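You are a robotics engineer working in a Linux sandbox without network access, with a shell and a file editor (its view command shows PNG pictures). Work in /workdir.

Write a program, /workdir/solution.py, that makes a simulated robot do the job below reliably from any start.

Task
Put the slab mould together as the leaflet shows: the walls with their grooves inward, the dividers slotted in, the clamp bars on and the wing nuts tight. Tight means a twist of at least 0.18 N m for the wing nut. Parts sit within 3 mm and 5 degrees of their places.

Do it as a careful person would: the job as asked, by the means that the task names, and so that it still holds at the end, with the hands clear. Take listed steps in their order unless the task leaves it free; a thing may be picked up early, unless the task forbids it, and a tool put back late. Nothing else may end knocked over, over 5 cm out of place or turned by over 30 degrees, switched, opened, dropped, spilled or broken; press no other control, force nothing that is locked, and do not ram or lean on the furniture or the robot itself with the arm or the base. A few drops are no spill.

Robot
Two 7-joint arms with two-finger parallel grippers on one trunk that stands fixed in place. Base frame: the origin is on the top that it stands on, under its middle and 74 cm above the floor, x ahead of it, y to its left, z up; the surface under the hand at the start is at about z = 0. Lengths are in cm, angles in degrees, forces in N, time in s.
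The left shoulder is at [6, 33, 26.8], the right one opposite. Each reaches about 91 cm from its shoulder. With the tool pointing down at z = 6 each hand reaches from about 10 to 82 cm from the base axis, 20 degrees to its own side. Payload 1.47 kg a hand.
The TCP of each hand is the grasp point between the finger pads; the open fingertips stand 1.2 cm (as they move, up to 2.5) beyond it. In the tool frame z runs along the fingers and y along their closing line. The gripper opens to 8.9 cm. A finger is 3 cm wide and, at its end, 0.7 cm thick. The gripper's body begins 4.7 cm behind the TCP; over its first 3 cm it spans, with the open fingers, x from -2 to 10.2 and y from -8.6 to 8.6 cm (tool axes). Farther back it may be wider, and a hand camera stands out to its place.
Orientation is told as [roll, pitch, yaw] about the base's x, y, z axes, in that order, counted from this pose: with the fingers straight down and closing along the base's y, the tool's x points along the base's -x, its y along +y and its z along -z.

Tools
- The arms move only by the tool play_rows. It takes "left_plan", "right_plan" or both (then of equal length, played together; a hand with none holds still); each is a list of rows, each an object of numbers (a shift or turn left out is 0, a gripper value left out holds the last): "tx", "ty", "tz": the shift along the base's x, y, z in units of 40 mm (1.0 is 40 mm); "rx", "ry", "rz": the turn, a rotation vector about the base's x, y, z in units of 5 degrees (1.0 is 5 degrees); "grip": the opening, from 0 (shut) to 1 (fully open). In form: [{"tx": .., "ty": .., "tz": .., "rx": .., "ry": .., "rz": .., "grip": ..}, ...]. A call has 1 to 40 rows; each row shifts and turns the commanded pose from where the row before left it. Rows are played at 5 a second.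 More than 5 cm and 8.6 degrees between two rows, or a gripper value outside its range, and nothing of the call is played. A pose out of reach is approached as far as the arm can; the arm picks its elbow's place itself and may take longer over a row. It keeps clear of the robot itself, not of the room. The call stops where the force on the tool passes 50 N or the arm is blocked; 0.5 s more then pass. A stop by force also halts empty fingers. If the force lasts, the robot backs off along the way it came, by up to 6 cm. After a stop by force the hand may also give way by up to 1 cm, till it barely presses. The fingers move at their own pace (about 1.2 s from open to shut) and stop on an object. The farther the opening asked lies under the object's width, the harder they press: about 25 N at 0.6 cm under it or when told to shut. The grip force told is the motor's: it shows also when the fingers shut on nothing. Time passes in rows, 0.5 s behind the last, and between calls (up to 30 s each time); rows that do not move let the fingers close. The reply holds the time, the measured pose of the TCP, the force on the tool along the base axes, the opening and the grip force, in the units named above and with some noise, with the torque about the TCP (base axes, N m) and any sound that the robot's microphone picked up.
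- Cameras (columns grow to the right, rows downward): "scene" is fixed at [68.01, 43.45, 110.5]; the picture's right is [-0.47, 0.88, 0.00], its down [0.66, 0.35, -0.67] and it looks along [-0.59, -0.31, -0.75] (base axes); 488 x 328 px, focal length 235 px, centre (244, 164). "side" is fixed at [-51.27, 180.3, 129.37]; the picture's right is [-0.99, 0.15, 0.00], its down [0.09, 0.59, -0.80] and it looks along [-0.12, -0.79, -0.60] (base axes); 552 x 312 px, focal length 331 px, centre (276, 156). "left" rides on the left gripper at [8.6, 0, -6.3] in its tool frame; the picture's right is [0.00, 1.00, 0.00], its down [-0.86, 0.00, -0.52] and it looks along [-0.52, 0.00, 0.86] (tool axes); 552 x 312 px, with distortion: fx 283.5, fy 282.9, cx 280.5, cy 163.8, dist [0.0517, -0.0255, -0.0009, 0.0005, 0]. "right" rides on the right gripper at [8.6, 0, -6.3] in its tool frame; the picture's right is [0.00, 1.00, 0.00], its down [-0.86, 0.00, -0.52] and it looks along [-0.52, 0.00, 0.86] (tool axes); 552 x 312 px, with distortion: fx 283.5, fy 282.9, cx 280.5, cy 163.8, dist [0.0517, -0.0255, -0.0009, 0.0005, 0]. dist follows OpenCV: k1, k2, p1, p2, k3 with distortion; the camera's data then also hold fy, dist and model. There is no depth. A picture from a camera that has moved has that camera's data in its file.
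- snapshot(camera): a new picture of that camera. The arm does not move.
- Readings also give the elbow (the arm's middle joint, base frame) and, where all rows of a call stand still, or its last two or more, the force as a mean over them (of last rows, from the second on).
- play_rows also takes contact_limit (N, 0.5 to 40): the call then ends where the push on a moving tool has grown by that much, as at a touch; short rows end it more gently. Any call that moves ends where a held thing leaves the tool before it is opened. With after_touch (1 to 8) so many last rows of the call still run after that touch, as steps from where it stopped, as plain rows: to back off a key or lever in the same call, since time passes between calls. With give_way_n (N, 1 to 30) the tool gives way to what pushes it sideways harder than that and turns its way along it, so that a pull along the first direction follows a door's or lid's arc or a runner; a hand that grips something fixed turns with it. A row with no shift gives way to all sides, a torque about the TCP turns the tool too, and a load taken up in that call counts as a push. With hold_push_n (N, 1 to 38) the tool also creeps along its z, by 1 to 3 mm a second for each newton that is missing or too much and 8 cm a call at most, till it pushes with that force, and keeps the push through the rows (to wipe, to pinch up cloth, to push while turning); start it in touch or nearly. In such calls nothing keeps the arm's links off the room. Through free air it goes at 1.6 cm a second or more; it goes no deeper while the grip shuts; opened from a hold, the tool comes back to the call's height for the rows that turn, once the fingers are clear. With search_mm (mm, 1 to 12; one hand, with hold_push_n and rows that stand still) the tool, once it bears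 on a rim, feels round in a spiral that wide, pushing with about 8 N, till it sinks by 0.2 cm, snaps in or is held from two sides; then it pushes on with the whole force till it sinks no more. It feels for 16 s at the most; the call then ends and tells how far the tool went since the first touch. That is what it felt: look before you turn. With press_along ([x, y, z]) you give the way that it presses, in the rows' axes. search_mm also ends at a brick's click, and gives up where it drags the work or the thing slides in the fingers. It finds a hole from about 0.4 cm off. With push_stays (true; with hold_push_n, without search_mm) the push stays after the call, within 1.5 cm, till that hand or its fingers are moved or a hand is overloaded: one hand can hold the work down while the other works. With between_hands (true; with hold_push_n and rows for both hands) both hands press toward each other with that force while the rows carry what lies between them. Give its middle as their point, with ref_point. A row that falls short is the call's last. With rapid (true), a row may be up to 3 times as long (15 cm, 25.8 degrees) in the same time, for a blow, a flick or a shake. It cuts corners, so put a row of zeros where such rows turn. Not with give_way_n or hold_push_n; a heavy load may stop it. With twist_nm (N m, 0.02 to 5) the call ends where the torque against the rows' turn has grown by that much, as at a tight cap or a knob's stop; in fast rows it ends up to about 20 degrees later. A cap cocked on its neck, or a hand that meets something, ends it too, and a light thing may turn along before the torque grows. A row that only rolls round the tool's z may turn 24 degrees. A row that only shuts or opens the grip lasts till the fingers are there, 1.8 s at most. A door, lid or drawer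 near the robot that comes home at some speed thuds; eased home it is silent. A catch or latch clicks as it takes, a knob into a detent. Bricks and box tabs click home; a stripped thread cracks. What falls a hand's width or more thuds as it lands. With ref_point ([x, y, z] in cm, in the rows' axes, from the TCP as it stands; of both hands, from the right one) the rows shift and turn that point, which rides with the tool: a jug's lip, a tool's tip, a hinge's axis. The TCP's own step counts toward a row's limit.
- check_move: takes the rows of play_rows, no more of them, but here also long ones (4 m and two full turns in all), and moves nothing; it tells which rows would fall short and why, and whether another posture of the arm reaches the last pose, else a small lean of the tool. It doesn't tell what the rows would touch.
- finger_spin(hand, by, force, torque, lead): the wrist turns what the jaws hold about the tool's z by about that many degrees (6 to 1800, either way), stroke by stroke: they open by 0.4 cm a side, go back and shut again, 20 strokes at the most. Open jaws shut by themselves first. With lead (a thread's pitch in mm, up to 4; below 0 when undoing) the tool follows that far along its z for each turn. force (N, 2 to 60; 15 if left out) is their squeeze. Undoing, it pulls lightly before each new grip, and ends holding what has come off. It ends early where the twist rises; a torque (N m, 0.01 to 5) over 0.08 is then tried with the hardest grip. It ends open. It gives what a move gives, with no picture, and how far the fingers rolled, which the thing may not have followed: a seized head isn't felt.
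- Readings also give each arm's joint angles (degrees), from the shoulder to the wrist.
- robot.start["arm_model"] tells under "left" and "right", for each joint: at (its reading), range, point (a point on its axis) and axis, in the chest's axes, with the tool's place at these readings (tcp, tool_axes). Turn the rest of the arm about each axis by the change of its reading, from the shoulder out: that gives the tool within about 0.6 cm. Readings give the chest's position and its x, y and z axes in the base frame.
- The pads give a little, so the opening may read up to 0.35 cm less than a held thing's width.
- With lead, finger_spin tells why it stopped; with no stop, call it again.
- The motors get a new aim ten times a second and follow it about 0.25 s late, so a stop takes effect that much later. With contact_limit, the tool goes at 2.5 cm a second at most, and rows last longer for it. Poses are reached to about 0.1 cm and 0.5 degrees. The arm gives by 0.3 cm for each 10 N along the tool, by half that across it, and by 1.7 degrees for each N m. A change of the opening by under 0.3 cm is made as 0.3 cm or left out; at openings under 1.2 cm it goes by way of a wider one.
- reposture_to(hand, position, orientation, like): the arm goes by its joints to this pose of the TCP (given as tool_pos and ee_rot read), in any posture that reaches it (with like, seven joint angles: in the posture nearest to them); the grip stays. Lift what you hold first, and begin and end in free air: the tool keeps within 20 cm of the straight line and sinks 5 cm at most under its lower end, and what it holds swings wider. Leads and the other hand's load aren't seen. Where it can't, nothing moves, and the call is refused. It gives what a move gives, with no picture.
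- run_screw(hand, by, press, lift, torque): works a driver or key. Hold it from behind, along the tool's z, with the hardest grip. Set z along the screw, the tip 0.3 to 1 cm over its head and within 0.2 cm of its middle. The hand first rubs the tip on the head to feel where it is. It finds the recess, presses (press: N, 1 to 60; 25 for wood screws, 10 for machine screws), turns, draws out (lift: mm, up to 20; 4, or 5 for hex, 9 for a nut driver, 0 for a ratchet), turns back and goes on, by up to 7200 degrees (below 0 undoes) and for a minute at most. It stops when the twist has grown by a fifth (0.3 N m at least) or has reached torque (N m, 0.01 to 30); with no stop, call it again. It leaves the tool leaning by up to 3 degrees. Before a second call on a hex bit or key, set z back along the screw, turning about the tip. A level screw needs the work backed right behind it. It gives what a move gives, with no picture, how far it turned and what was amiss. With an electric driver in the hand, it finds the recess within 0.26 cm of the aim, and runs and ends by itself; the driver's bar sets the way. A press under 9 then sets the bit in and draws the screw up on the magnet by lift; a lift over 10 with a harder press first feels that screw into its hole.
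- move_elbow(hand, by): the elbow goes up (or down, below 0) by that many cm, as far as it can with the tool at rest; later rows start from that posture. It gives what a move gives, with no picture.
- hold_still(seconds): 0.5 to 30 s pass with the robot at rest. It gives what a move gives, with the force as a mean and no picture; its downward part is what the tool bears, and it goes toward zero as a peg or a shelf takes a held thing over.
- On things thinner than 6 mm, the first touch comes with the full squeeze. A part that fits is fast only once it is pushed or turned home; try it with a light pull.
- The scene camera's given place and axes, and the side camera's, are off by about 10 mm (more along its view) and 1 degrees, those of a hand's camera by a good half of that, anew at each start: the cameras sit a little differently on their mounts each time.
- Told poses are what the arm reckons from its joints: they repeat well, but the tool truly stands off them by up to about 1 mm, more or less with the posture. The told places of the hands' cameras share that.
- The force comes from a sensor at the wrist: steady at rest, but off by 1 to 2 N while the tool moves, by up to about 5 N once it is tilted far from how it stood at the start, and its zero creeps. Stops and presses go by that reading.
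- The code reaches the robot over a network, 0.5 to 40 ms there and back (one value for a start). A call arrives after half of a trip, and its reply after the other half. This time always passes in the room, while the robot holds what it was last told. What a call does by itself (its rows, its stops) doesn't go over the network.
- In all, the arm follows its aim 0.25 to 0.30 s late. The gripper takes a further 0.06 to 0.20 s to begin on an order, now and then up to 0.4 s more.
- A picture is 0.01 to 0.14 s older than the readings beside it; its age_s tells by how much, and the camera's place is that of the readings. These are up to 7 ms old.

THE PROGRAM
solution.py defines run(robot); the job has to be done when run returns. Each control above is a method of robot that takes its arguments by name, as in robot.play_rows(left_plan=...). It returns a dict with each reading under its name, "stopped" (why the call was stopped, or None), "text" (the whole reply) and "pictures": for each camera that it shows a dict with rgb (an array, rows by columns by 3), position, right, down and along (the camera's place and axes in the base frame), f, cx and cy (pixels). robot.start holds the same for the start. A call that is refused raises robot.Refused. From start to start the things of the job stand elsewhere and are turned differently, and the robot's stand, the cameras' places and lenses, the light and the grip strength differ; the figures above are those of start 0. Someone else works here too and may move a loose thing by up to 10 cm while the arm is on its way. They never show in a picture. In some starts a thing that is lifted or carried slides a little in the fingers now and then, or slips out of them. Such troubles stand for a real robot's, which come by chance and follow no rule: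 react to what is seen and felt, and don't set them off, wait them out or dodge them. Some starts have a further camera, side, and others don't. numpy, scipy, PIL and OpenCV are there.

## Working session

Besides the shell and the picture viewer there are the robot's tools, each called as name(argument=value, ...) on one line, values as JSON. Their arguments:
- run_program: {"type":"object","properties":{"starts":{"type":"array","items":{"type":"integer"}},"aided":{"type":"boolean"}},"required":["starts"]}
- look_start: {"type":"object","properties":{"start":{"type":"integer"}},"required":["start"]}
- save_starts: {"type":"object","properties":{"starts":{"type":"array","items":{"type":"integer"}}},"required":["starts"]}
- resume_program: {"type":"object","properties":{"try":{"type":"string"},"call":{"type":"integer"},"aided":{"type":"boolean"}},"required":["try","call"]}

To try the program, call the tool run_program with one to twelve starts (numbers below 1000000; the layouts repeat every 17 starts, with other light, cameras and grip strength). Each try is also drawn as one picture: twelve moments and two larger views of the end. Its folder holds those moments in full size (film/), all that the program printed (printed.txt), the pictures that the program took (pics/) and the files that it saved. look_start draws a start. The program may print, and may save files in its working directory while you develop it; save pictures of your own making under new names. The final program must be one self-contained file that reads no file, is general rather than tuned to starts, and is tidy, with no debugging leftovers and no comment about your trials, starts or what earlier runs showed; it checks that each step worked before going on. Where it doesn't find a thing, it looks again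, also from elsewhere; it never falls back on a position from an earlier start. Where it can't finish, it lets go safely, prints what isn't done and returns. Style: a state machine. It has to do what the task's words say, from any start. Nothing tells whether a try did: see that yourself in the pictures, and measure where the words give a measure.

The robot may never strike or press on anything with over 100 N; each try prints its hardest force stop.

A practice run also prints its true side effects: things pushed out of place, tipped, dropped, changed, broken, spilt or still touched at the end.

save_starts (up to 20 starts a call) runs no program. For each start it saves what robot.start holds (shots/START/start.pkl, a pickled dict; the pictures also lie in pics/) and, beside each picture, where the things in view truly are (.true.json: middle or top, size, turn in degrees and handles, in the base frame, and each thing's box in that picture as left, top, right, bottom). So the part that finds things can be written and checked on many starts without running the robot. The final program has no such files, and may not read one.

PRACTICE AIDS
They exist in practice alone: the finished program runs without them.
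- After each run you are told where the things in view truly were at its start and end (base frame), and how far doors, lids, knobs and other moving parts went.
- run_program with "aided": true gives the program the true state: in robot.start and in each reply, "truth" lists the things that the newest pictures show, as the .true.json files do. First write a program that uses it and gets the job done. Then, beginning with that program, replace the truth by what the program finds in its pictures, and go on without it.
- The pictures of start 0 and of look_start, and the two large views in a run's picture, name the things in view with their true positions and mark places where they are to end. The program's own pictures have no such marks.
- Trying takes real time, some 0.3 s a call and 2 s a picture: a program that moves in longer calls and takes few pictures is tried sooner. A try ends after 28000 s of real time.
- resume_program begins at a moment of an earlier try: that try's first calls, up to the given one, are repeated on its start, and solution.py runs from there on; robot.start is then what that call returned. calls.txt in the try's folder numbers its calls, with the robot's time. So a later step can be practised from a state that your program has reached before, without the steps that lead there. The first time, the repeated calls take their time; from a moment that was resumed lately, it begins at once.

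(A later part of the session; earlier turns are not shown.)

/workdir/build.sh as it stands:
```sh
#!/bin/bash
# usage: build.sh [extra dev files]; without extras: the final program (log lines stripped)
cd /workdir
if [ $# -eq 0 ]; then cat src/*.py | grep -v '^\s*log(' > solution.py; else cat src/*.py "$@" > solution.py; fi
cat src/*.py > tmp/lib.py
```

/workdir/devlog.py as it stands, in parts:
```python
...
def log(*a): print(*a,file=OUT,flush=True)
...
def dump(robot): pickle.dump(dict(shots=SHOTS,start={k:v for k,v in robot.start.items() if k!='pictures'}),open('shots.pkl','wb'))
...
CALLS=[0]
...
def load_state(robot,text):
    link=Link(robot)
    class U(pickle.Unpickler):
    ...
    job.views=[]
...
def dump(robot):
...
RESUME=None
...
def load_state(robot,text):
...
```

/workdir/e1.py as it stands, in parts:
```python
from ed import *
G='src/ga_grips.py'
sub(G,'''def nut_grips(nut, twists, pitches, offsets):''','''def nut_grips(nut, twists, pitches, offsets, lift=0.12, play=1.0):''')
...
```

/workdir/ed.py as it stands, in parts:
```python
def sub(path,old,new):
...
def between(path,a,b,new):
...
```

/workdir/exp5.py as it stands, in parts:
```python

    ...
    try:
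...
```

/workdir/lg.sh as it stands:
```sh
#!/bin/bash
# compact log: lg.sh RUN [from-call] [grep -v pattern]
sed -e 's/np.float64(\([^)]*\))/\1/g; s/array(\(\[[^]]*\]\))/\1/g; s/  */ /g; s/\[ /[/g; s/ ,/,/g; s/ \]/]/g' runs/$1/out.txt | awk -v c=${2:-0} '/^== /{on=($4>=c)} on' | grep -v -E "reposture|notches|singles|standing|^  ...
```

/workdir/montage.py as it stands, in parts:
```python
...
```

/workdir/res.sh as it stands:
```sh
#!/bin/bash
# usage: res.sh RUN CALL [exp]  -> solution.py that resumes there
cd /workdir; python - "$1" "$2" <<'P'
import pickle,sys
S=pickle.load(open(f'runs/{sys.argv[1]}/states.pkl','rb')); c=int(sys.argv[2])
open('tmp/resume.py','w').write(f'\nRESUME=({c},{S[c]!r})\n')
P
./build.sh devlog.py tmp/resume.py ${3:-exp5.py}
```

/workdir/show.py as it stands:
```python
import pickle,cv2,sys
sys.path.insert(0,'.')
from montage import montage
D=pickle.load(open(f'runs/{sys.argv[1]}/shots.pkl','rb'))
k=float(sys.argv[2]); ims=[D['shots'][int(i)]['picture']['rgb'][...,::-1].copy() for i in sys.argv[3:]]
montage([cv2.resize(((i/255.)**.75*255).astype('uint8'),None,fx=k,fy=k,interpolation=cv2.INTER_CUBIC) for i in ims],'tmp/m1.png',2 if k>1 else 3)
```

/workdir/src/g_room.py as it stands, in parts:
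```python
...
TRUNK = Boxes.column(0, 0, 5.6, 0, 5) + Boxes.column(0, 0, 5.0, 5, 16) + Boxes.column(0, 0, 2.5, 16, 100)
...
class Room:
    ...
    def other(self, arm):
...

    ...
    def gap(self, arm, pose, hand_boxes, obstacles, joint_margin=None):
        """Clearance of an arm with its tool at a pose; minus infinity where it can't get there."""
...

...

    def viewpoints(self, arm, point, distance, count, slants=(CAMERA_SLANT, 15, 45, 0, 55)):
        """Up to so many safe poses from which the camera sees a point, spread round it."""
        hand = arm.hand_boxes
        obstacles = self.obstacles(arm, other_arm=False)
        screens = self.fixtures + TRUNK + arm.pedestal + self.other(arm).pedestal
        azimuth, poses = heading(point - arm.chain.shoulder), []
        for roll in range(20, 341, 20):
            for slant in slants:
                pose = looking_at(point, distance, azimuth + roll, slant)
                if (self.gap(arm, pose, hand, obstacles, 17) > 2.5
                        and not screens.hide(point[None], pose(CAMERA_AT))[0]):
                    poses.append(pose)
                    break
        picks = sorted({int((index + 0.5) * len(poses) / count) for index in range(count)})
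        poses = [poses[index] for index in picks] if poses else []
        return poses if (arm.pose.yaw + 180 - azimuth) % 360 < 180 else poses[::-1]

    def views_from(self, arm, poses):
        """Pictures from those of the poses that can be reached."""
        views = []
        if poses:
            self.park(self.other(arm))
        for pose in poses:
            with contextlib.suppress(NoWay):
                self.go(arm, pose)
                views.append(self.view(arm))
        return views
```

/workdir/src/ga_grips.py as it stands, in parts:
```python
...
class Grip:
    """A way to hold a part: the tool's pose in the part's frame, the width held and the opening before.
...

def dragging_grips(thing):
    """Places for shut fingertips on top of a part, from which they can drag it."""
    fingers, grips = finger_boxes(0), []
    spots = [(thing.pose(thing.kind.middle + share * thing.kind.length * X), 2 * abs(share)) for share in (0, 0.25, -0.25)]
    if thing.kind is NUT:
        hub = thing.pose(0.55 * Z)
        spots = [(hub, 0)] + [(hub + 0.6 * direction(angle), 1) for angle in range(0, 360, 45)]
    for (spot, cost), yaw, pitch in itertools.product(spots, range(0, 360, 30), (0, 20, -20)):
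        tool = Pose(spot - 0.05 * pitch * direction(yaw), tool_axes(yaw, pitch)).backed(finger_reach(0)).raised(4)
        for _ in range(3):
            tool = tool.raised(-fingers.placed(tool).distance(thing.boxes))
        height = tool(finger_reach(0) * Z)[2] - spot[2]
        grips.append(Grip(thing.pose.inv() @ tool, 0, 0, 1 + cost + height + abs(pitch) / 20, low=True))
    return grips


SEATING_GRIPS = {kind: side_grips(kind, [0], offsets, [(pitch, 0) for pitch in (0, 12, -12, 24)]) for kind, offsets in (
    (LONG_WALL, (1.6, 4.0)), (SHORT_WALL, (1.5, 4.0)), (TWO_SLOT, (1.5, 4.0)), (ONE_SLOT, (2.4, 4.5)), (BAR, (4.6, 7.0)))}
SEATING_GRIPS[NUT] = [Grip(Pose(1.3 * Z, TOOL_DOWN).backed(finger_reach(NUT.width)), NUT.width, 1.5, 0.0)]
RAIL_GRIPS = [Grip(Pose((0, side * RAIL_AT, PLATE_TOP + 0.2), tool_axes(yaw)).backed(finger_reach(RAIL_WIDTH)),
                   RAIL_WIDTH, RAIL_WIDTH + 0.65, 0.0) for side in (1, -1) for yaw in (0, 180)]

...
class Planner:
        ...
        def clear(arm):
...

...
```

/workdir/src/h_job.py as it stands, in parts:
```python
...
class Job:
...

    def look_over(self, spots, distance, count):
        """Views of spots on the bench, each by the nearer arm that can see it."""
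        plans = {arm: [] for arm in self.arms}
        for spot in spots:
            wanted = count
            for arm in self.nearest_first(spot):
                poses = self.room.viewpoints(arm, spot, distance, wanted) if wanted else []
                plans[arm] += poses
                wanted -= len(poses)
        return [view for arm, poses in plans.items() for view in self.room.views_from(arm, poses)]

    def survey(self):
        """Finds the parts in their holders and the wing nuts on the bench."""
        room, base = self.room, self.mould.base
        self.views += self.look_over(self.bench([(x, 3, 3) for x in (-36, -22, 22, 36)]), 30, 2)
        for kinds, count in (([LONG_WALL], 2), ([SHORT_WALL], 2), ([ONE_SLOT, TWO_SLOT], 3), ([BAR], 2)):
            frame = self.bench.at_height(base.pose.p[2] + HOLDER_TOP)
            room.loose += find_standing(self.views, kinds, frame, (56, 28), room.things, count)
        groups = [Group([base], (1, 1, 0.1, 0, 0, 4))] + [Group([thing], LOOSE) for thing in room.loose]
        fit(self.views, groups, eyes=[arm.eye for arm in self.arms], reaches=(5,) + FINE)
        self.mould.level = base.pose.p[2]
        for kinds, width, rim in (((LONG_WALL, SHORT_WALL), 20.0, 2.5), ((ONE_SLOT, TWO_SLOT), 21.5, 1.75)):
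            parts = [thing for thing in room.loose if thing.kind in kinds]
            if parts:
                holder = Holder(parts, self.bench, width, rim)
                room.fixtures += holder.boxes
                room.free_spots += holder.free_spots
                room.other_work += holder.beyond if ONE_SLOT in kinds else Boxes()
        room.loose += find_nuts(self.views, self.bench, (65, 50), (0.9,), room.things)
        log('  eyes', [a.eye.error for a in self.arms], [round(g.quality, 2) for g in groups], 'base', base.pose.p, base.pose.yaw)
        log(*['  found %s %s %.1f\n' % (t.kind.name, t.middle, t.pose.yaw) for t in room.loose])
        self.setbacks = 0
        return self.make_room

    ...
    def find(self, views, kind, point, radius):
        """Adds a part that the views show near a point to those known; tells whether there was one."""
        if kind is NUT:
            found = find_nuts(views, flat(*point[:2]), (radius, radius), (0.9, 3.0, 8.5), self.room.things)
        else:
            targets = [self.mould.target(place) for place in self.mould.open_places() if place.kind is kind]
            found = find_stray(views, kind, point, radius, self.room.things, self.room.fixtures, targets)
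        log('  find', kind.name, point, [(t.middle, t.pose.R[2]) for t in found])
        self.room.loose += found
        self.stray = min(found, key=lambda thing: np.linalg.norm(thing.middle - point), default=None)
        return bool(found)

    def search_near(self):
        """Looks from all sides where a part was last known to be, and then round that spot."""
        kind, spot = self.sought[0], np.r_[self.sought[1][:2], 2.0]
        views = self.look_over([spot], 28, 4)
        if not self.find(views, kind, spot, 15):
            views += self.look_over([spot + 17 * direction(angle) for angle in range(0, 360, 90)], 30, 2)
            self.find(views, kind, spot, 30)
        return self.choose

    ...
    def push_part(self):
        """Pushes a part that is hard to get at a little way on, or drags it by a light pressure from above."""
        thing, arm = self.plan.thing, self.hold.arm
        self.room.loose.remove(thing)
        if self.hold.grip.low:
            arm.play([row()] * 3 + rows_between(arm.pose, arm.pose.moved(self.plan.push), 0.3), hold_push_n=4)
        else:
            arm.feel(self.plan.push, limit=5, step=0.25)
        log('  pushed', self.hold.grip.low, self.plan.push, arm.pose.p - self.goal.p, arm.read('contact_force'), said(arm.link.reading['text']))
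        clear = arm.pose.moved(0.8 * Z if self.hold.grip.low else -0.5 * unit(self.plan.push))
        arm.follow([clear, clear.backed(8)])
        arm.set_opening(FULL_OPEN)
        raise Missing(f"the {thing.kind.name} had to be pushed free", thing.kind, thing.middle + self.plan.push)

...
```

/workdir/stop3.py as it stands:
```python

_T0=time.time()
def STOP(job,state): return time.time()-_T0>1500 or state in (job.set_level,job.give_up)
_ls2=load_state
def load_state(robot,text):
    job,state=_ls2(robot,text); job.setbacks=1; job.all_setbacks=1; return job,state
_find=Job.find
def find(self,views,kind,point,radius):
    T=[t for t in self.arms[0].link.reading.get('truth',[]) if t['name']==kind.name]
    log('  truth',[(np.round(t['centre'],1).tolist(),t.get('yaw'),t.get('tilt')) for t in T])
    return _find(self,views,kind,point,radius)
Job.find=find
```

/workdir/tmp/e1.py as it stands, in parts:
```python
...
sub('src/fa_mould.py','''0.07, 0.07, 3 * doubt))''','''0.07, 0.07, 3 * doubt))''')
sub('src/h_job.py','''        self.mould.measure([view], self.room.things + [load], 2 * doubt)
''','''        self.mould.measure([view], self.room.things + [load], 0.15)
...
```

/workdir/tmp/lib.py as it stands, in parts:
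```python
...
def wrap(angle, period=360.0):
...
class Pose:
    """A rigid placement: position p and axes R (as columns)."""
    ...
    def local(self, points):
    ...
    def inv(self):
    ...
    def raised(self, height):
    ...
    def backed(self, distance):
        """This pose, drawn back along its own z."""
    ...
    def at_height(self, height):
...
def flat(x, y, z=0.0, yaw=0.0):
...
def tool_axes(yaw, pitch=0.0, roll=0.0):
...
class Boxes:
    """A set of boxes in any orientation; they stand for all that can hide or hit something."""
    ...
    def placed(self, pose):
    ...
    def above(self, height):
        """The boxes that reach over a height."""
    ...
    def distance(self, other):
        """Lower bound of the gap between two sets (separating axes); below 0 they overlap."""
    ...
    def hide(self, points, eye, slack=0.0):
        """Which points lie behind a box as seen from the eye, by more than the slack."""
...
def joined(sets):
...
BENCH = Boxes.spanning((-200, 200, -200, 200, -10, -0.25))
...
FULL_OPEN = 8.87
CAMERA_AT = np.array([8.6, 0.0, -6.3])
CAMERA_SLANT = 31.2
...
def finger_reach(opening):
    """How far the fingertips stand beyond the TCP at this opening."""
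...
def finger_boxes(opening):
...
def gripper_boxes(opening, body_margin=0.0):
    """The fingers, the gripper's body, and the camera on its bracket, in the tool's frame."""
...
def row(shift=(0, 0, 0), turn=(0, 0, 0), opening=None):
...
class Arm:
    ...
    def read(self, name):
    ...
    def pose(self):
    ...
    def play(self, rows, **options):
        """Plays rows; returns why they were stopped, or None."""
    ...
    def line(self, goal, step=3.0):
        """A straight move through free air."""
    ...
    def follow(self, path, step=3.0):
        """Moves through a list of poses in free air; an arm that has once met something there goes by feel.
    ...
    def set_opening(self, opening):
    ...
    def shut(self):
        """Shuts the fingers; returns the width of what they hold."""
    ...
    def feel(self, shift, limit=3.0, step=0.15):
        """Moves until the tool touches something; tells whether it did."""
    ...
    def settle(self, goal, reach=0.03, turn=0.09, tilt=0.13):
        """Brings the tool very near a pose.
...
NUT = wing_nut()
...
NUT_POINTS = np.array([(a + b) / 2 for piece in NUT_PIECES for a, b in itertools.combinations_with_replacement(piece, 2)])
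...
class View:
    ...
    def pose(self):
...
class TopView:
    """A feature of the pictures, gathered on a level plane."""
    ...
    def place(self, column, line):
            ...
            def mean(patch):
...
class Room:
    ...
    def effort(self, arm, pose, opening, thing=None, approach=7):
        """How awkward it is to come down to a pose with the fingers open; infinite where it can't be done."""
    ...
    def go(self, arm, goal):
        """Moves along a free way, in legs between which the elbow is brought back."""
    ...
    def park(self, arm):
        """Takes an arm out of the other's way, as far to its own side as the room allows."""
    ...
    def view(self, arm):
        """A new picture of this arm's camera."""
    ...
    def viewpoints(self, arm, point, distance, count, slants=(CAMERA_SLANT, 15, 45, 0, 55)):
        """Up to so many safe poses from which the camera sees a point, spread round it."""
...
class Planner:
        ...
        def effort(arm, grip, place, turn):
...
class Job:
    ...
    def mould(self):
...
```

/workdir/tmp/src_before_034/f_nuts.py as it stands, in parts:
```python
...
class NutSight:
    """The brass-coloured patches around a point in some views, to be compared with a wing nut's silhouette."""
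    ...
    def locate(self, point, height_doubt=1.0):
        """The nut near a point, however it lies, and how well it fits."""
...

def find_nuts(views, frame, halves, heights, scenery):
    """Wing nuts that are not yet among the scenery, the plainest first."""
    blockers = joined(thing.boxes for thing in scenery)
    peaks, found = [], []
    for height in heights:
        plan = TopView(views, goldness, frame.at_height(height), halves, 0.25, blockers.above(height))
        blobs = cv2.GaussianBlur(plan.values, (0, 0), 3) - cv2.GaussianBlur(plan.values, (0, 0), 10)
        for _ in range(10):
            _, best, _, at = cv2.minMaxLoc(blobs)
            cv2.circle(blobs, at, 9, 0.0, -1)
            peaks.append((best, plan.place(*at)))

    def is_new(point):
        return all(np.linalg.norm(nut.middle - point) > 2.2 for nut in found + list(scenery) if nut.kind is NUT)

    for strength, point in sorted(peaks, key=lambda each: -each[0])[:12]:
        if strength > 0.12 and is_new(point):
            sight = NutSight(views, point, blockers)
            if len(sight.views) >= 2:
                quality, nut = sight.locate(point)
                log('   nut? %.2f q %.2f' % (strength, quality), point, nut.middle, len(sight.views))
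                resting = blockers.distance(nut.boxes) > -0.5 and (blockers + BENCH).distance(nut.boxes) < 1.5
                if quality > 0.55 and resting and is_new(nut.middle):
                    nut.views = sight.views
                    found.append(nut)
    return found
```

resume_program(try="033_start74", call=1300, aided=true)

```text
start 74: the program ran to its end; ended at 2615 s after 0 calls; force stops 0; side effects: none; picture: runs/034_start74/film.png
truly, at the start (base frame, cm): slab mould base middle [32.9, -3.0, 4.7], turned -93.0 degrees; long wall middle [35.9, 20.0, 3.3], turned -180.0 degrees; short wall middle [35.9, 30.0, 3.3], turned -180.0 degrees; one-slot divider middle [35.8, -25.0, 3.0], turned -180.0 degrees; clamp bar middle [32.8, -33.6, 1.4], turned -180.0 degrees; long wall middle [35.9, 15.0, 3.3], turned -180.0 degrees; short wall middle [35.9, 25.0, 3.3], turned -180.0 degrees; one-slot divider middle [35.8, -28.7, 3.0], turned -180.0 degrees; clamp bar middle [32.8, -38.8, 1.4], turned -180.0 degrees; two-slot divider middle [35.8, -21.3, 3.0], turned -180.0 degrees; wing nut middle [32.4, 35.3, 0.6], turned 44.0 degrees; parts holder middle [32.8, -30.3, 1.0], turned -90.0 degrees; parts holder middle [32.9, 22.5, 1.0], turned -90.0 degrees; soap blackberry middle [42.4, -46.0, 1.4], turned -90.0 degrees; leaflet middle [59.5, -3.0, 13.3], turned -89.0 degrees; green cake slice middle [33.1, -48.6, 3.1], turned 90.0 degrees
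truly, at the end (base frame, cm): slab mould base middle [32.9, -3.0, 4.7], turned -92.0 degrees; long wall middle [24.1, -2.7, 4.5], turned -92.0 degrees; short wall middle [32.6, -12.1, 4.5], turned -2.0 degrees; one-slot divider middle [32.8, -5.9, 4.8], turned 178.0 degrees; clamp bar middle [32.5, -12.0, 7.6], turned 178.0 degrees; long wall middle [41.7, -3.4, 4.5], turned 88.0 degrees; short wall middle [33.3, 6.0, 4.5], turned 178.0 degrees; one-slot divider middle [33.1, -0.2, 4.8], turned 178.0 degrees; clamp bar middle [33.3, 6.0, 7.6], turned 178.0 degrees; two-slot divider middle [32.9, -3.0, 4.8], turned -92.0 degrees; wing nut middle [31.0, -3.8, 3.2], turned -103.0 degrees; wing nut middle [22.3, 6.4, 9.3], turned 57.0 degrees; wing nut middle [43.5, -12.5, 9.3], turned -4.0 degrees; wing nut middle [44.3, 5.5, 9.3], turned 85.0 degrees; parts holder middle [32.9, 22.4, 1.0], turned -90.0 degrees; parts holder middle [32.8, -30.3, 1.0], turned -90.0 degrees
```

```bash
cd /workdir; cat runs/034_start74/out.txt | head; cat runs/034_start74/printed.txt | head
```

```text
== search_near call 1300 real 0 clock 2615.4 shot 0
end 0 0 setbacks 1
```

```bash
cd /workdir && sed -i 's/^    job,state=_ls2(robot,text); job.setbacks=1;/    global _T0; _T0=time.time()\n    job,state=_ls2(robot,text); job.setbacks=1;/' stop3.py && cat stop3.py exp5.py > exp11.py && ./res.sh 033_start74 1300 exp11.py
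```

```text
(no output)
```

resume_program(try="033_start74", call=1300, aided=true)

```text
start 74: the program ran to its end; ended at 3027 s after 196 calls; force stops 0; side effects: none; picture: runs/035_start74/film.png
truly, at the start (base frame, cm): slab mould base middle [32.9, -3.0, 4.7], turned -93.0 degrees; long wall middle [35.9, 20.0, 3.3], turned -180.0 degrees; short wall middle [35.9, 30.0, 3.3], turned -180.0 degrees; one-slot divider middle [35.8, -25.0, 3.0], turned -180.0 degrees; clamp bar middle [32.8, -33.6, 1.4], turned -180.0 degrees; long wall middle [35.9, 15.0, 3.3], turned -180.0 degrees; short wall middle [35.9, 25.0, 3.3], turned -180.0 degrees; one-slot divider middle [35.8, -28.7, 3.0], turned -180.0 degrees; clamp bar middle [32.8, -38.8, 1.4], turned -180.0 degrees; two-slot divider middle [35.8, -21.3, 3.0], turned -180.0 degrees; wing nut middle [32.4, 35.3, 0.6], turned 44.0 degrees; parts holder middle [32.8, -30.3, 1.0], turned -90.0 degrees; parts holder middle [32.9, 22.5, 1.0], turned -90.0 degrees; soap blackberry middle [42.4, -46.0, 1.4], turned -90.0 degrees; leaflet middle [59.5, -3.0, 13.3], turned -89.0 degrees; green cake slice middle [33.1, -48.6, 3.1], turned 90.0 degrees
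truly, at the end (base frame, cm): slab mould base middle [32.9, -3.0, 4.7], turned -92.0 degrees; long wall middle [24.1, -2.7, 4.5], turned -92.0 degrees; short wall middle [32.6, -12.1, 4.5], turned -2.0 degrees; one-slot divider middle [32.8, -5.9, 4.8], turned 178.0 degrees; clamp bar middle [32.5, -12.0, 7.6], turned 178.0 degrees; long wall middle [41.7, -3.4, 4.5], turned 88.0 degrees; short wall middle [33.3, 6.0, 4.5], turned 178.0 degrees; one-slot divider middle [33.1, -0.2, 4.8], turned 178.0 degrees; clamp bar middle [33.3, 6.0, 7.6], turned 178.0 degrees; two-slot divider middle [32.9, -3.0, 4.8], turned -92.0 degrees; green cake slice middle [23.4, -58.4, 3.1], turned -90.0 degrees; pink cake slice middle [23.4, -48.6, 3.1], turned 90.0 degrees; pink cake slice middle [33.1, -58.4, 3.1], turned -90.0 degrees; green cake slice middle [33.1, -48.6, 3.1], turned 90.0 degrees; cake parts tray middle [32.9, -53.5, 0.6], turned -90.0 degrees; cake stand middle [29.4, -77.0, 2.6], turned -90.0 degrees
Setback: the wing nut had to be pushed free.
No wing nut was found.
```

```bash
cd /workdir; R=$(ls runs | tail -1); echo $R; W=220 ./lg.sh $R 0 "way |nut\?"
```

```text
035_start74
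== search_near call 1300 real 0 clock 2615.4 shot 0
 truth [([31.0, -3.8, 3.2], -103.0, 102), ([22.3, 6.4, 9.3], 57.0, 0), ([43.5, -12.5, 9.3], -4.0, 0), ([44.3, 5.5, 9.3], 85.0, 0)]
 find wing nut [30.978 -3.825 2.] [([30.983, -3.878, 3.19], [-0.076, 0.913, -0.401])]
== choose call 1310 real 12 clock 2629.4 shot 4
 plan wing nut [30.983 -3.878 3.19] [('left', [-0.582, 3.292, -0.344], [0.076, -0.913, 0.401], 3.2, None, 0)] [] None
== hover call 1310 real 14 clock 2629.4 shot 4
 relocated [30.983 -3.878 3.19] [0. 0. 0.] [0. 0. 0.]
== reach_down call 1322 real 34 clock 2661.1 shot 5
 down True ([-0.017, 0.114, 0.169], [0.2, -0., 0.1])
 again ([0.003, 0.004, 0.189], [0.2, -0., 0.1]) [-0.7 0.4 0.2]
== push_part call 1326 real 42 clock 2667.8 shot 5
 pushed True [-1.109 1.01 0.] [-1.053 0.996 -0.709] [-0.4 -0.6 0.] 
 TROUBLE the wing nut had to be pushed free
== search_near call 1329 real 49 clock 2673.7 shot 5
 truth [([31.1, -3.7, 3.2], -104.0, 102), ([22.3, 6.4, 9.3], 57.0, 0), ([43.5, -12.5, 9.3], -4.0, 0), ([44.3, 5.5, 9.3], 85.0, 0)]
 find wing nut [29.874 -2.868 2.] []
 truth [([31.1, -3.7, 3.2], -104.0, 102), ([22.3, 6.4, 9.3], 57.0, 0), ([43.5, -12.5, 9.3], -4.0, 0), ([44.3, 5.5, 9.3], 85.0, 0)]
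 find wing nut [29.874 -2.868 2.] []
== choose call 1393 real 142 clock 2825.1 shot 17
== search_wide call 1393 real 142 clock 2825.1 shot 17
 truth [([31.1, -3.7, 3.2], -104.0, 102), ([22.3, 6.4, 9.3], 57.0, 0), ([43.5, -12.5, 9.3], -4.0, 0), ([44.3, 5.5, 9.3], 85.0, 0)]
 find wing nut [36.933 -2.936 2.] []
 truth [([31.1, -3.7, 3.2], -104.0, 102), ([22.3, 6.4, 9.3], 57.0, 0), ([44.3, 5.5, 9.3], 85.0, 0)]
 find wing nut [12.933 -3.06 2.] []
 truth [([31.1, -3.7, 3.2], -104.0, 102), ([22.3, 6.4, 9.3], 57.0, 0), ([44.3, 5.5, 9.3], 85.0, 0)]
 find wing nut [36.788 25.064 2.] []
 truth [([31.1, -3.7, 3.2], -104.0, 102), ([22.3, 6.4, 9.3], 57.0, 0)]
 find wing nut [12.788 24.94 2.] []
 truth [([22.3, 6.4, 9.3], 57.0, 0), ([43.5, -12.5, 9.3], -4.0, 0)]
 find wing nut [37.078 -30.935 2.] []
 truth [([22.3, 6.4, 9.3], 57.0, 0)]
 find wing nut [13.078 -31.06 2.] []
 truth [([22.3, 6.4, 9.3], 57.0, 0)]
 find wing nut [36.664 49.063 2.] []
 truth [([22.3, 6.4, 9.3], 57.0, 0)]
 find wing nut [12.664 48.939 2.] []
 truth []
 find wing nut [37.202 -54.935 2.] []
 truth []
 find wing nut [13.202 -55.059 2.] []
== give_up call 1496 real 282 clock 3027.4 shot 47
end 282 47 setbacks 2
```

```bash
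cd /workdir && grep "nut?" runs/035_start74/out.txt | head -12; python show.py 035_start74 1 0 1 2 3 4 5 6 7 8
```

```text
   nut? 0.49 q 0.75 [31.228 -4.075  3.   ] [30.983 -3.878  3.19 ] 2
   nut? 0.16 q 0.16 [27.978 -3.075  8.5  ] [28.925 -3.197  9.302] 3
   nut? 0.15 q 0.07 [ 26.728 -14.325   8.5  ] [ 27.155 -14.449   8.024] 3
   nut? 0.50 q 0.51 [31.374 -4.368  3.   ] [31.207 -3.719  4.153] 2
   nut? 0.25 q 0.41 [31.124 -2.118  3.   ] [31.087 -3.073  3.829] 2
   nut? 0.22 q 0.41 [27.874 -2.868  8.5  ] [27.195 -2.766 10.081] 2
   nut? 0.18 q 0.30 [21.874 -8.118  3.   ] [23.023 -7.702  4.272] 2
   nut? 0.17 q 0.31 [22.124 -4.618  3.   ] [23.163 -4.319  4.417] 2
   nut? 0.17 q 0.30 [22.374 -0.868  3.   ] [23.237 -0.3    4.511] 2
   nut? 0.15 q 0.32 [22.124  1.382  3.   ] [23.357  1.502  4.361] 2
   nut? 0.14 q 0.11 [26.124  8.632  8.5  ] [25.162  8.09   6.541] 3
   nut? 0.48 q 0.51 [31.374 -4.118  3.   ] [31.216 -3.76   4.097] 2
```

View /workdir/tmp/m1.png

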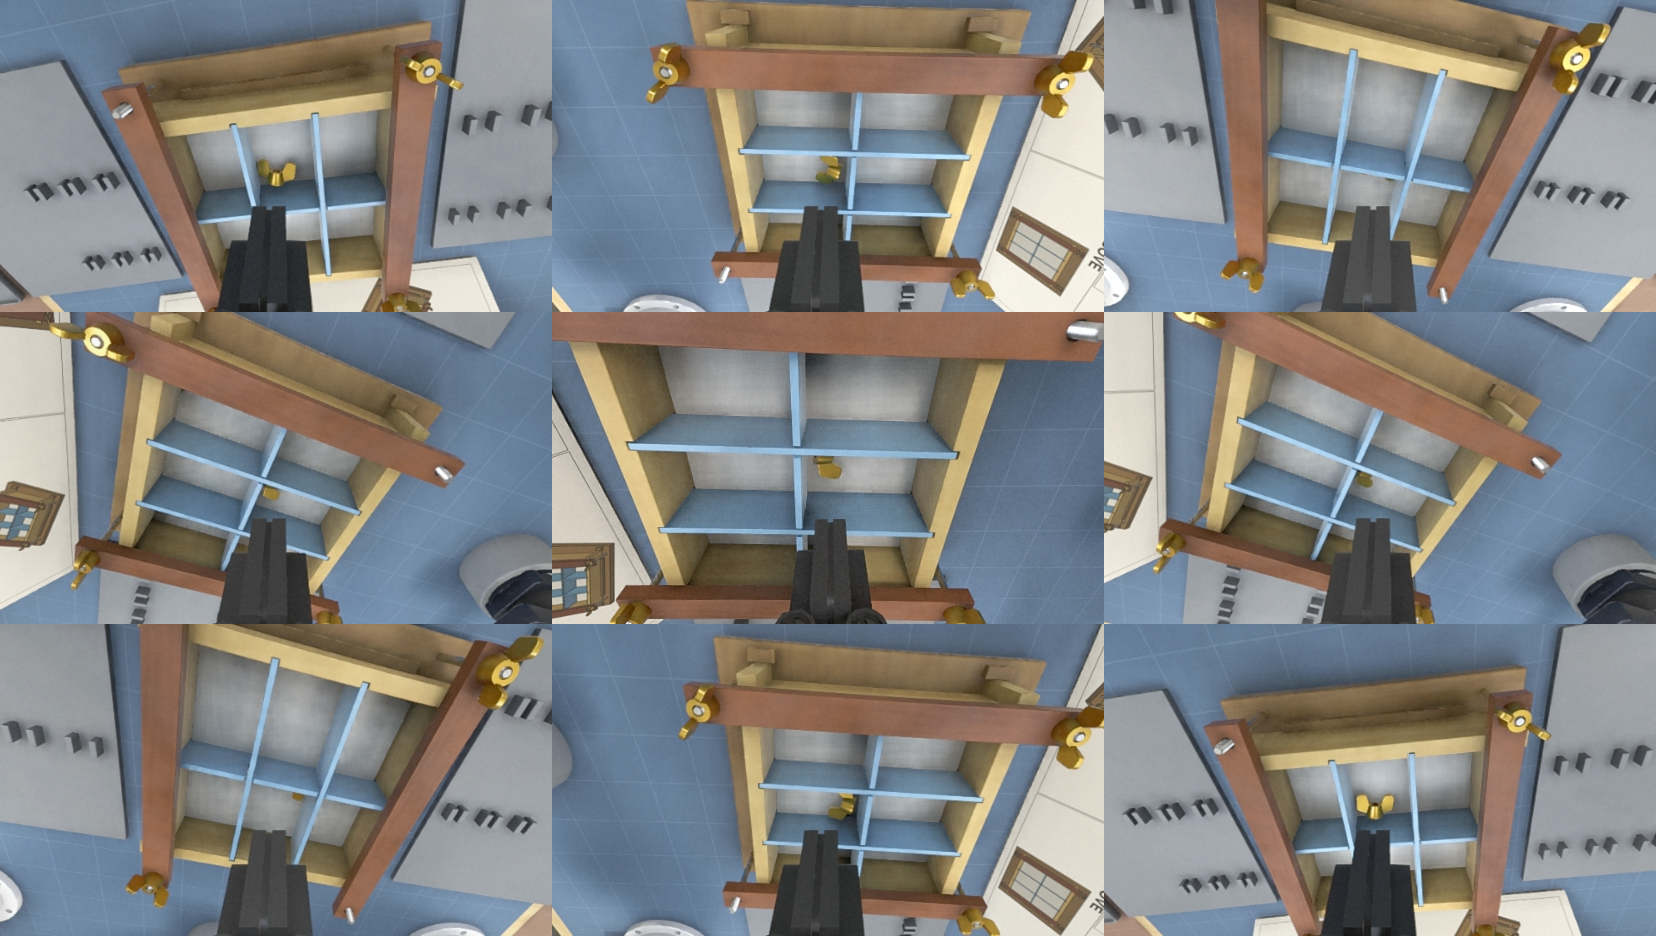

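```bash
cd /workdir && cat > exp12.py <<'E'

def run(robot):
    CALLS[0]=RESUME[0]; job,state=load_state(robot,RESUME[1]); room=job.room; arm=job.arms[0]; b=job.mould.base.pose
    def look():
        arm.set_opening(FULL_OPEN)
        room.go(arm,VIEW); v=room.view(arm)
        T=[t for t in arm.link.reading.get('truth',[]) if t['name']=='wing nut' and t['centre'][2]<6]
        log('  truth',[(b.local(t['centre']).round(2).tolist(),round(wrap(t.get('yaw')-b.yaw)),t.get('tilt')) for t in T]); return v
    try:
        room.park(job.arms[1])
        c=b((0,4,3))
        VIEW=room.viewpoints(arm,c,22,1,slants=(0,))[0]
        look()
        def drag(x,y,turn,shift,force,twist=0,pitch=0):
            arm.shut()
            opts=[Pose(b((x,y,4.4)),tool_axes(b.yaw+turn+k,pitch)).backed(finger_reach(0)) for k in (0,180)]
            g=min(opts,key=lambda p:room.effort(arm,p,0))
            log('drag',x,y,turn,shift,force,twist,room.effort(arm,g,0))
            room.go(arm,g.raised(6)); arm.line(g.raised(1)); arm.settle(g.raised(0.8))
            t=arm.feel(-2.2*Z,limit=2,step=0.1); log('   touch',t,b.local(arm.pose(2.47*Z)))
            arm.play([row()]*6,hold_push_n=force); log('   held',b.local(arm.pose(2.47*Z)),arm.read('contact_force')@b.R)
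            for k in range(4):
                arm.play([row(b.R@np.array(shift)/16,twist/16*Z)]*4+[row()]*2,hold_push_n=force,push_stays=True); log('   at',b.local(arm.pose(2.47*Z)),arm.read('contact_force')@b.R)
            arm.line(arm.pose.raised(7)); look()
        drag(-0.9,1.9,90,(0,1.2,0),4)
        drag(-0.9,1.9,90,(1.2,0,0),4)
    except Exception:
        import traceback; log(traceback.format_exc())
    finally: dump(robot)
E
./res.sh 033_start74 1300 exp12.py
```

```text
(no output)
```

resume_program(try="033_start74", call=1300, aided=true)

```text
start 74: the program ran to its end; ended at 2762 s after 78 calls; force stops 0; side effects: none; picture: runs/036_start74/film.png
truly, at the start (base frame, cm): slab mould base middle [32.9, -3.0, 4.7], turned -93.0 degrees; long wall middle [35.9, 20.0, 3.3], turned -180.0 degrees; short wall middle [35.9, 30.0, 3.3], turned -180.0 degrees; one-slot divider middle [35.8, -25.0, 3.0], turned -180.0 degrees; clamp bar middle [32.8, -33.6, 1.4], turned -180.0 degrees; long wall middle [35.9, 15.0, 3.3], turned -180.0 degrees; short wall middle [35.9, 25.0, 3.3], turned -180.0 degrees; one-slot divider middle [35.8, -28.7, 3.0], turned -180.0 degrees; clamp bar middle [32.8, -38.8, 1.4], turned -180.0 degrees; two-slot divider middle [35.8, -21.3, 3.0], turned -180.0 degrees; wing nut middle [32.4, 35.3, 0.6], turned 44.0 degrees; parts holder middle [32.8, -30.3, 1.0], turned -90.0 degrees; parts holder middle [32.9, 22.5, 1.0], turned -90.0 degrees; soap blackberry middle [42.4, -46.0, 1.4], turned -90.0 degrees; leaflet middle [59.5, -3.0, 13.3], turned -89.0 degrees; green cake slice middle [33.1, -48.6, 3.1], turned 90.0 degrees
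truly, at the end (base frame, cm): slab mould base middle [32.9, -3.0, 4.7], turned -92.0 degrees; long wall middle [24.1, -2.7, 4.5], turned -92.0 degrees; short wall middle [32.6, -12.1, 4.5], turned -2.0 degrees; one-slot divider middle [32.8, -5.9, 4.8], turned 178.0 degrees; clamp bar middle [32.5, -12.0, 7.6], turned 178.0 degrees; long wall middle [41.7, -3.4, 4.5], turned 88.0 degrees; short wall middle [33.3, 6.0, 4.5], turned 178.0 degrees; one-slot divider middle [33.1, -0.2, 4.8], turned 178.0 degrees; clamp bar middle [33.3, 6.0, 7.6], turned 178.0 degrees; two-slot divider middle [32.9, -3.0, 4.8], turned -92.0 degrees; wing nut middle [29.4, -3.5, 3.2], turned -101.0 degrees; wing nut middle [22.3, 6.4, 9.3], turned 57.0 degrees; parts holder middle [32.9, 22.4, 1.0], turned -90.0 degrees; parts holder middle [32.8, -30.3, 1.0], turned -90.0 degrees; leaflet middle [59.5, -3.0, 13.3], turned -89.0 degrees; green cake slice middle [23.4, -58.4, 3.1], turned -90.0 degrees
```

```bash
cd /workdir; R=$(ls runs | tail -1); echo $R; cat runs/$R/out.txt | grep -v "way "
```

```text
036_start74
   reposture right [ 59.5 -25.8 -21.1 121.5  -8.9  82.9 -82.9]
   reposture right [ -3.5 -27.3 -17.5 122.9  -7.8  83.6 -37.8]
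   reposture left [-57.1 -30.   25.  127.2  -4.2  72.3  20. ]
   reposture left [  1.7 -32.6  28.4 133.  -10.7  59.3  42.9]
   reposture left [ 50.  -27.7  20.4 151.5 -25.4  37.7  70.2]
  truth [([-0.86, 1.87, 3.28], 170, 102)]
drag -0.9 1.9 90 (0, 1.2, 0) 4 0 0.2246218792520897
   touch True [-0.962  1.792  4.298]
   held [-0.992  1.806  4.288] [-0.808  0.163  3.8  ]
   at [-1.     1.982  4.268] [ 0.546 -0.976  5.2  ]
   at [-0.949  2.284  4.268] [-0.058 -0.904  3.7  ]
   at [-0.942  2.565  4.298] [-0.154 -1.008  3.8  ]
   at [-0.975  2.844  4.288] [ 0.241 -0.89   3.4  ]
  truth [([-0.9, 2.86, 3.28], 170, 102)]
drag -0.9 1.9 90 (1.2, 0, 0) 4 0 0.2246218792520897
   touch True [-0.95   1.881  4.318]
   held [-0.998  1.865  4.308] [-0.413  0.281  3.8  ]
   at [-0.777  1.845  4.318] [-0.49  -0.223  3.5  ]
   at [-0.476  1.829  4.288] [ 0.023 -0.499  4.7  ]
   at [-0.162  1.843  4.278] [-0.499 -0.023  3.7  ]
   at [0.135 1.827 4.218] [-0.204  0.091  5.7  ]
  truth [([-0.63, 3.48, 3.28], 172, 102)]
```

```bash
cd /workdir && cat > e2.py <<'E'
from ed import *
G='src/ga_grips.py'; J='src/h_job.py'; R='src/g_room.py'; N='src/f_nuts.py'
between(G,'def dragging_grips(','SEATING_GRIPS = {','''def dragging_grips(thing):
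    """Places for shut fingertips on top of a part, from which they can drag it; on a nut they cover its highest point."""
    fingers, grips = finger_boxes(0), []
    if thing.kind is NUT:
        points = thing.pose(NUT_POINTS)
        spots = [points[points[:, 2] > points[:, 2].max() - 0.1].mean(0)]
        asides = list(itertools.product((0, 0.6, -0.6, 1.1, -1.1), (0, 0.35, -0.35)))
    else:
        spots, asides = [thing.middle + share * thing.kind.length * thing.pose.R[:, 0] for share in (0, 0.25, -0.25)], [(0, 0)]
    for spot, (x, y), turn, pitch in itertools.product(spots, asides, range(0, 360, 30), (0, 20, -20)):
        R = tool_axes(thing.pose.yaw + turn, pitch)
        tool = (Pose(spot, R) @ Pose((x + 0.05 * pitch, y, -finger_reach(0)))).raised(4)
        for _ in range(3):
            tool = tool.raised(-fingers.placed(tool).distance(thing.boxes))
        height = tool(finger_reach(0) * Z)[2] - spot[2]
        cost = 1 + height + abs(x) + 3 * abs(y) + abs(pitch) / 20 + np.linalg.norm((spot - thing.middle)[:2]) / 8
        grips.append(Grip(thing.pose.inv() @ tool, 0, 0, cost, low=True))
    return grips


''')
between(N,'def find_nuts(',None,'''def apart_from_nuts(point, things):
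    return all(np.linalg.norm(thing.middle - point) > 2.2 for thing in things if thing.kind is NUT)


def brass_spots(views, frame, halves, heights, scenery):
    """Points at which there may be a wing nut that is not yet among the scenery, the plainest first."""
    blockers, peaks = joined(thing.boxes for thing in scenery), []
    for height in heights:
        plan = TopView(views, goldness, frame.at_height(height), halves, 0.25, blockers.above(height))
        blobs = cv2.GaussianBlur(plan.values, (0, 0), 3) - cv2.GaussianBlur(plan.values, (0, 0), 10)
        for _ in range(10):
            _, best, _, at = cv2.minMaxLoc(blobs)
            cv2.circle(blobs, at, 9, 0.0, -1)
            peaks.append((best, plan.place(*at)))
    log('   brass', [(round(s, 2), p.round(1).tolist()) for s, p in sorted(peaks, key=lambda each: -each[0])[:5]])
    return [point for strength, point in sorted(peaks, key=lambda each: -each[0])
            if strength > 0.12 and apart_from_nuts(point, scenery)][:12]


def find_nuts(views, spots, scenery):
    """The wing nuts that the views show at some spots."""
    blockers, found = joined(thing.boxes for thing in scenery), []
    for spot in spots:
        sight = NutSight(views, spot, blockers)
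        if len(sight.views) >= 2 and apart_from_nuts(spot, found):
            quality, nut = sight.locate(spot)
            log('   nut? q %.2f' % quality, spot, nut.middle, len(sight.views))
            resting = blockers.distance(nut.boxes) > -0.5 and (blockers + BENCH).distance(nut.boxes) < 1.5
            if quality > 0.55 and resting and apart_from_nuts(nut.middle, found + scenery):
                nut.views = sight.views
                found.append(nut)
    return found
''')
sub(J,"        room.loose += find_nuts(self.views, self.bench, (65, 50), (0.9,), room.things)\n","        room.loose += find_nuts(self.views, brass_spots(self.views, self.bench, (65, 50), (0.9,), room.things), room.things)\n")
sub(J,"            found = find_nuts(views, flat(*point[:2]), (radius, radius), (0.9, 3.0, 8.5), self.room.things)\n","            found = self.nuts_near(views, point, radius)\n")
sub(J,'''    def search_near(self):''','''    def nuts_near(self, views, point, radius):
        """The wing nuts near a point; where the views leave doubt, the likeliest spots get a closer look."""
        things = self.room.things
        spots = brass_spots(views, flat(*point[:2]), (radius, radius), (0.9, 3.2, 8.5), things)
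        found = find_nuts(views, spots, things)
        if found and len(found[0].views) > 2:
            return found
        for spot in [nut.middle for nut in found] or spots[:2]:
            close = self.look_over([spot], 22, 3, joined(thing.boxes for thing in things))
            if nuts := find_nuts(views + close, [spot], things):
                return nuts
        return found

    def search_near(self):''')
sub(J,'''    def look_over(self, spots, distance, count):
        """Views of spots on the bench, each by the nearer arm that can see it."""''','''    def look_over(self, spots, distance, count, screens=Boxes()):
        """Views of spots, past some screens, each by the nearer arm that can see it."""''')
sub(J,"self.room.viewpoints(arm, spot, distance, wanted) if","self.room.viewpoints(arm, spot, distance, wanted, screens) if")
sub(R,'''    def viewpoints(self, arm, point, distance, count, slants=(CAMERA_SLANT, 15, 45, 0, 55)):
        """Up to so many safe poses from which the camera sees a point, spread round it."""
        hand = arm.hand_boxes
        obstacles = self.obstacles(arm, other_arm=False)
        screens = self.fixtures + TRUNK + arm.pedestal + self.other(arm).pedestal
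''','''    def viewpoints(self, arm, point, distance, count, screens=Boxes(), slants=(CAMERA_SLANT, 15, 45, 0, 55)):
        """Up to so many safe poses from which the camera sees a point past some screens, spread round it."""
        hand, obstacles = gripper_boxes(FULL_OPEN), self.obstacles(arm, other_arm=False)
        screens += self.fixtures + TRUNK + arm.pedestal + self.other(arm).pedestal
''')
sub(R,'''                if (self.gap(arm, pose, hand, obstacles, 17) > 2.5
                        and not screens.hide(point[None], pose(CAMERA_AT))[0]):''','''                if not screens.hide(point[None], pose(CAMERA_AT))[0] and self.gap(arm, pose, hand, obstacles, 17) > 2.5:''')
sub(R,'''                self.go(arm, pose)
                views.append(self.view(arm))''','''                self.go(arm, pose)
                if arm.opening < FULL_OPEN - 1:
                    arm.set_opening(FULL_OPEN)
                views.append(self.view(arm))''')
sub(J,"        arm.follow([clear, clear.backed(8)])\n        arm.set_opening(FULL_OPEN)\n","        arm.follow([clear, clear.backed(8)])\n")
E
PYTHONPATH=. python e2.py; tail -5 src/f_nuts.py; ./res.sh 033_start74 1300 exp11.py
```

```text
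            resting = blockers.distance(nut.boxes) > -0.5 and (blockers + BENCH).distance(nut.boxes) < 1.5
            if quality > 0.55 and resting and apart_from_nuts(nut.middle, found + scenery):
                nut.views = sight.views
                found.append(nut)
    return found
```

resume_program(try="033_start74", call=1300, aided=true)

```text
start 74: the program ran to its end; ended at 3442 s after 354 calls; force stops 0; side effects: none; picture: runs/037_start74/film.png
truly, at the start (base frame, cm): slab mould base middle [32.9, -3.0, 4.7], turned -93.0 degrees; long wall middle [35.9, 20.0, 3.3], turned -180.0 degrees; short wall middle [35.9, 30.0, 3.3], turned -180.0 degrees; one-slot divider middle [35.8, -25.0, 3.0], turned -180.0 degrees; clamp bar middle [32.8, -33.6, 1.4], turned -180.0 degrees; long wall middle [35.9, 15.0, 3.3], turned -180.0 degrees; short wall middle [35.9, 25.0, 3.3], turned -180.0 degrees; one-slot divider middle [35.8, -28.7, 3.0], turned -180.0 degrees; clamp bar middle [32.8, -38.8, 1.4], turned -180.0 degrees; two-slot divider middle [35.8, -21.3, 3.0], turned -180.0 degrees; wing nut middle [32.4, 35.3, 0.6], turned 44.0 degrees; parts holder middle [32.8, -30.3, 1.0], turned -90.0 degrees; parts holder middle [32.9, 22.5, 1.0], turned -90.0 degrees; soap blackberry middle [42.4, -46.0, 1.4], turned -90.0 degrees; leaflet middle [59.5, -3.0, 13.3], turned -89.0 degrees; green cake slice middle [33.1, -48.6, 3.1], turned 90.0 degrees
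truly, at the end (base frame, cm): slab mould base middle [32.9, -3.0, 4.7], turned -92.0 degrees; long wall middle [24.1, -2.6, 4.5], turned -92.0 degrees; short wall middle [32.5, -12.0, 4.5], turned -2.0 degrees; one-slot divider middle [32.2, -22.3, 2.2], turned 0.0 degrees; clamp bar middle [32.5, -11.9, 7.6], turned 178.0 degrees; long wall middle [41.7, -3.4, 4.5], turned 88.0 degrees; short wall middle [33.3, 6.0, 4.5], turned 178.0 degrees; one-slot divider middle [33.1, -0.1, 4.8], turned 178.0 degrees; clamp bar middle [33.3, 6.0, 7.6], turned 178.0 degrees; two-slot divider middle [32.9, -2.9, 4.8], turned -93.0 degrees; wing nut middle [37.3, -25.8, 1.4], turned 73.0 degrees; parts holder middle [32.8, -30.3, 1.0], turned -90.0 degrees; soap blackberry middle [42.4, -46.0, 1.4], turned -90.0 degrees; green cake slice middle [33.1, -48.6, 3.1], turned 90.0 degrees; soap blackberry middle [42.4, -51.0, 1.4], turned -90.0 degrees; pink cake slice middle [23.4, -48.6, 3.1], turned 90.0 degrees
Setback: the wing nut had to be pushed free.
Setback: the wing nut is not where it was.
Setback: the wing nut had to be pushed free.
Setback: the fingers met something at the wing nut.
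Setback: the fingers met something at the wing nut.
Setback: the fingers met something at the wing nut.
Setback: the fingers met something at the wing nut.
Setback: the fingers met something at the wing nut.
Setback: the fingers met something at the wing nut.
Setback: the fingers missed the wing nut.
Setback: the fingers met something at the wing nut.
Setback: the fingers met something at the wing nut.
Setback: the fingers met something at the wing nut.
Setback: the fingers met something at the wing nut.
Setback: the fingers met something at the wing nut.
```

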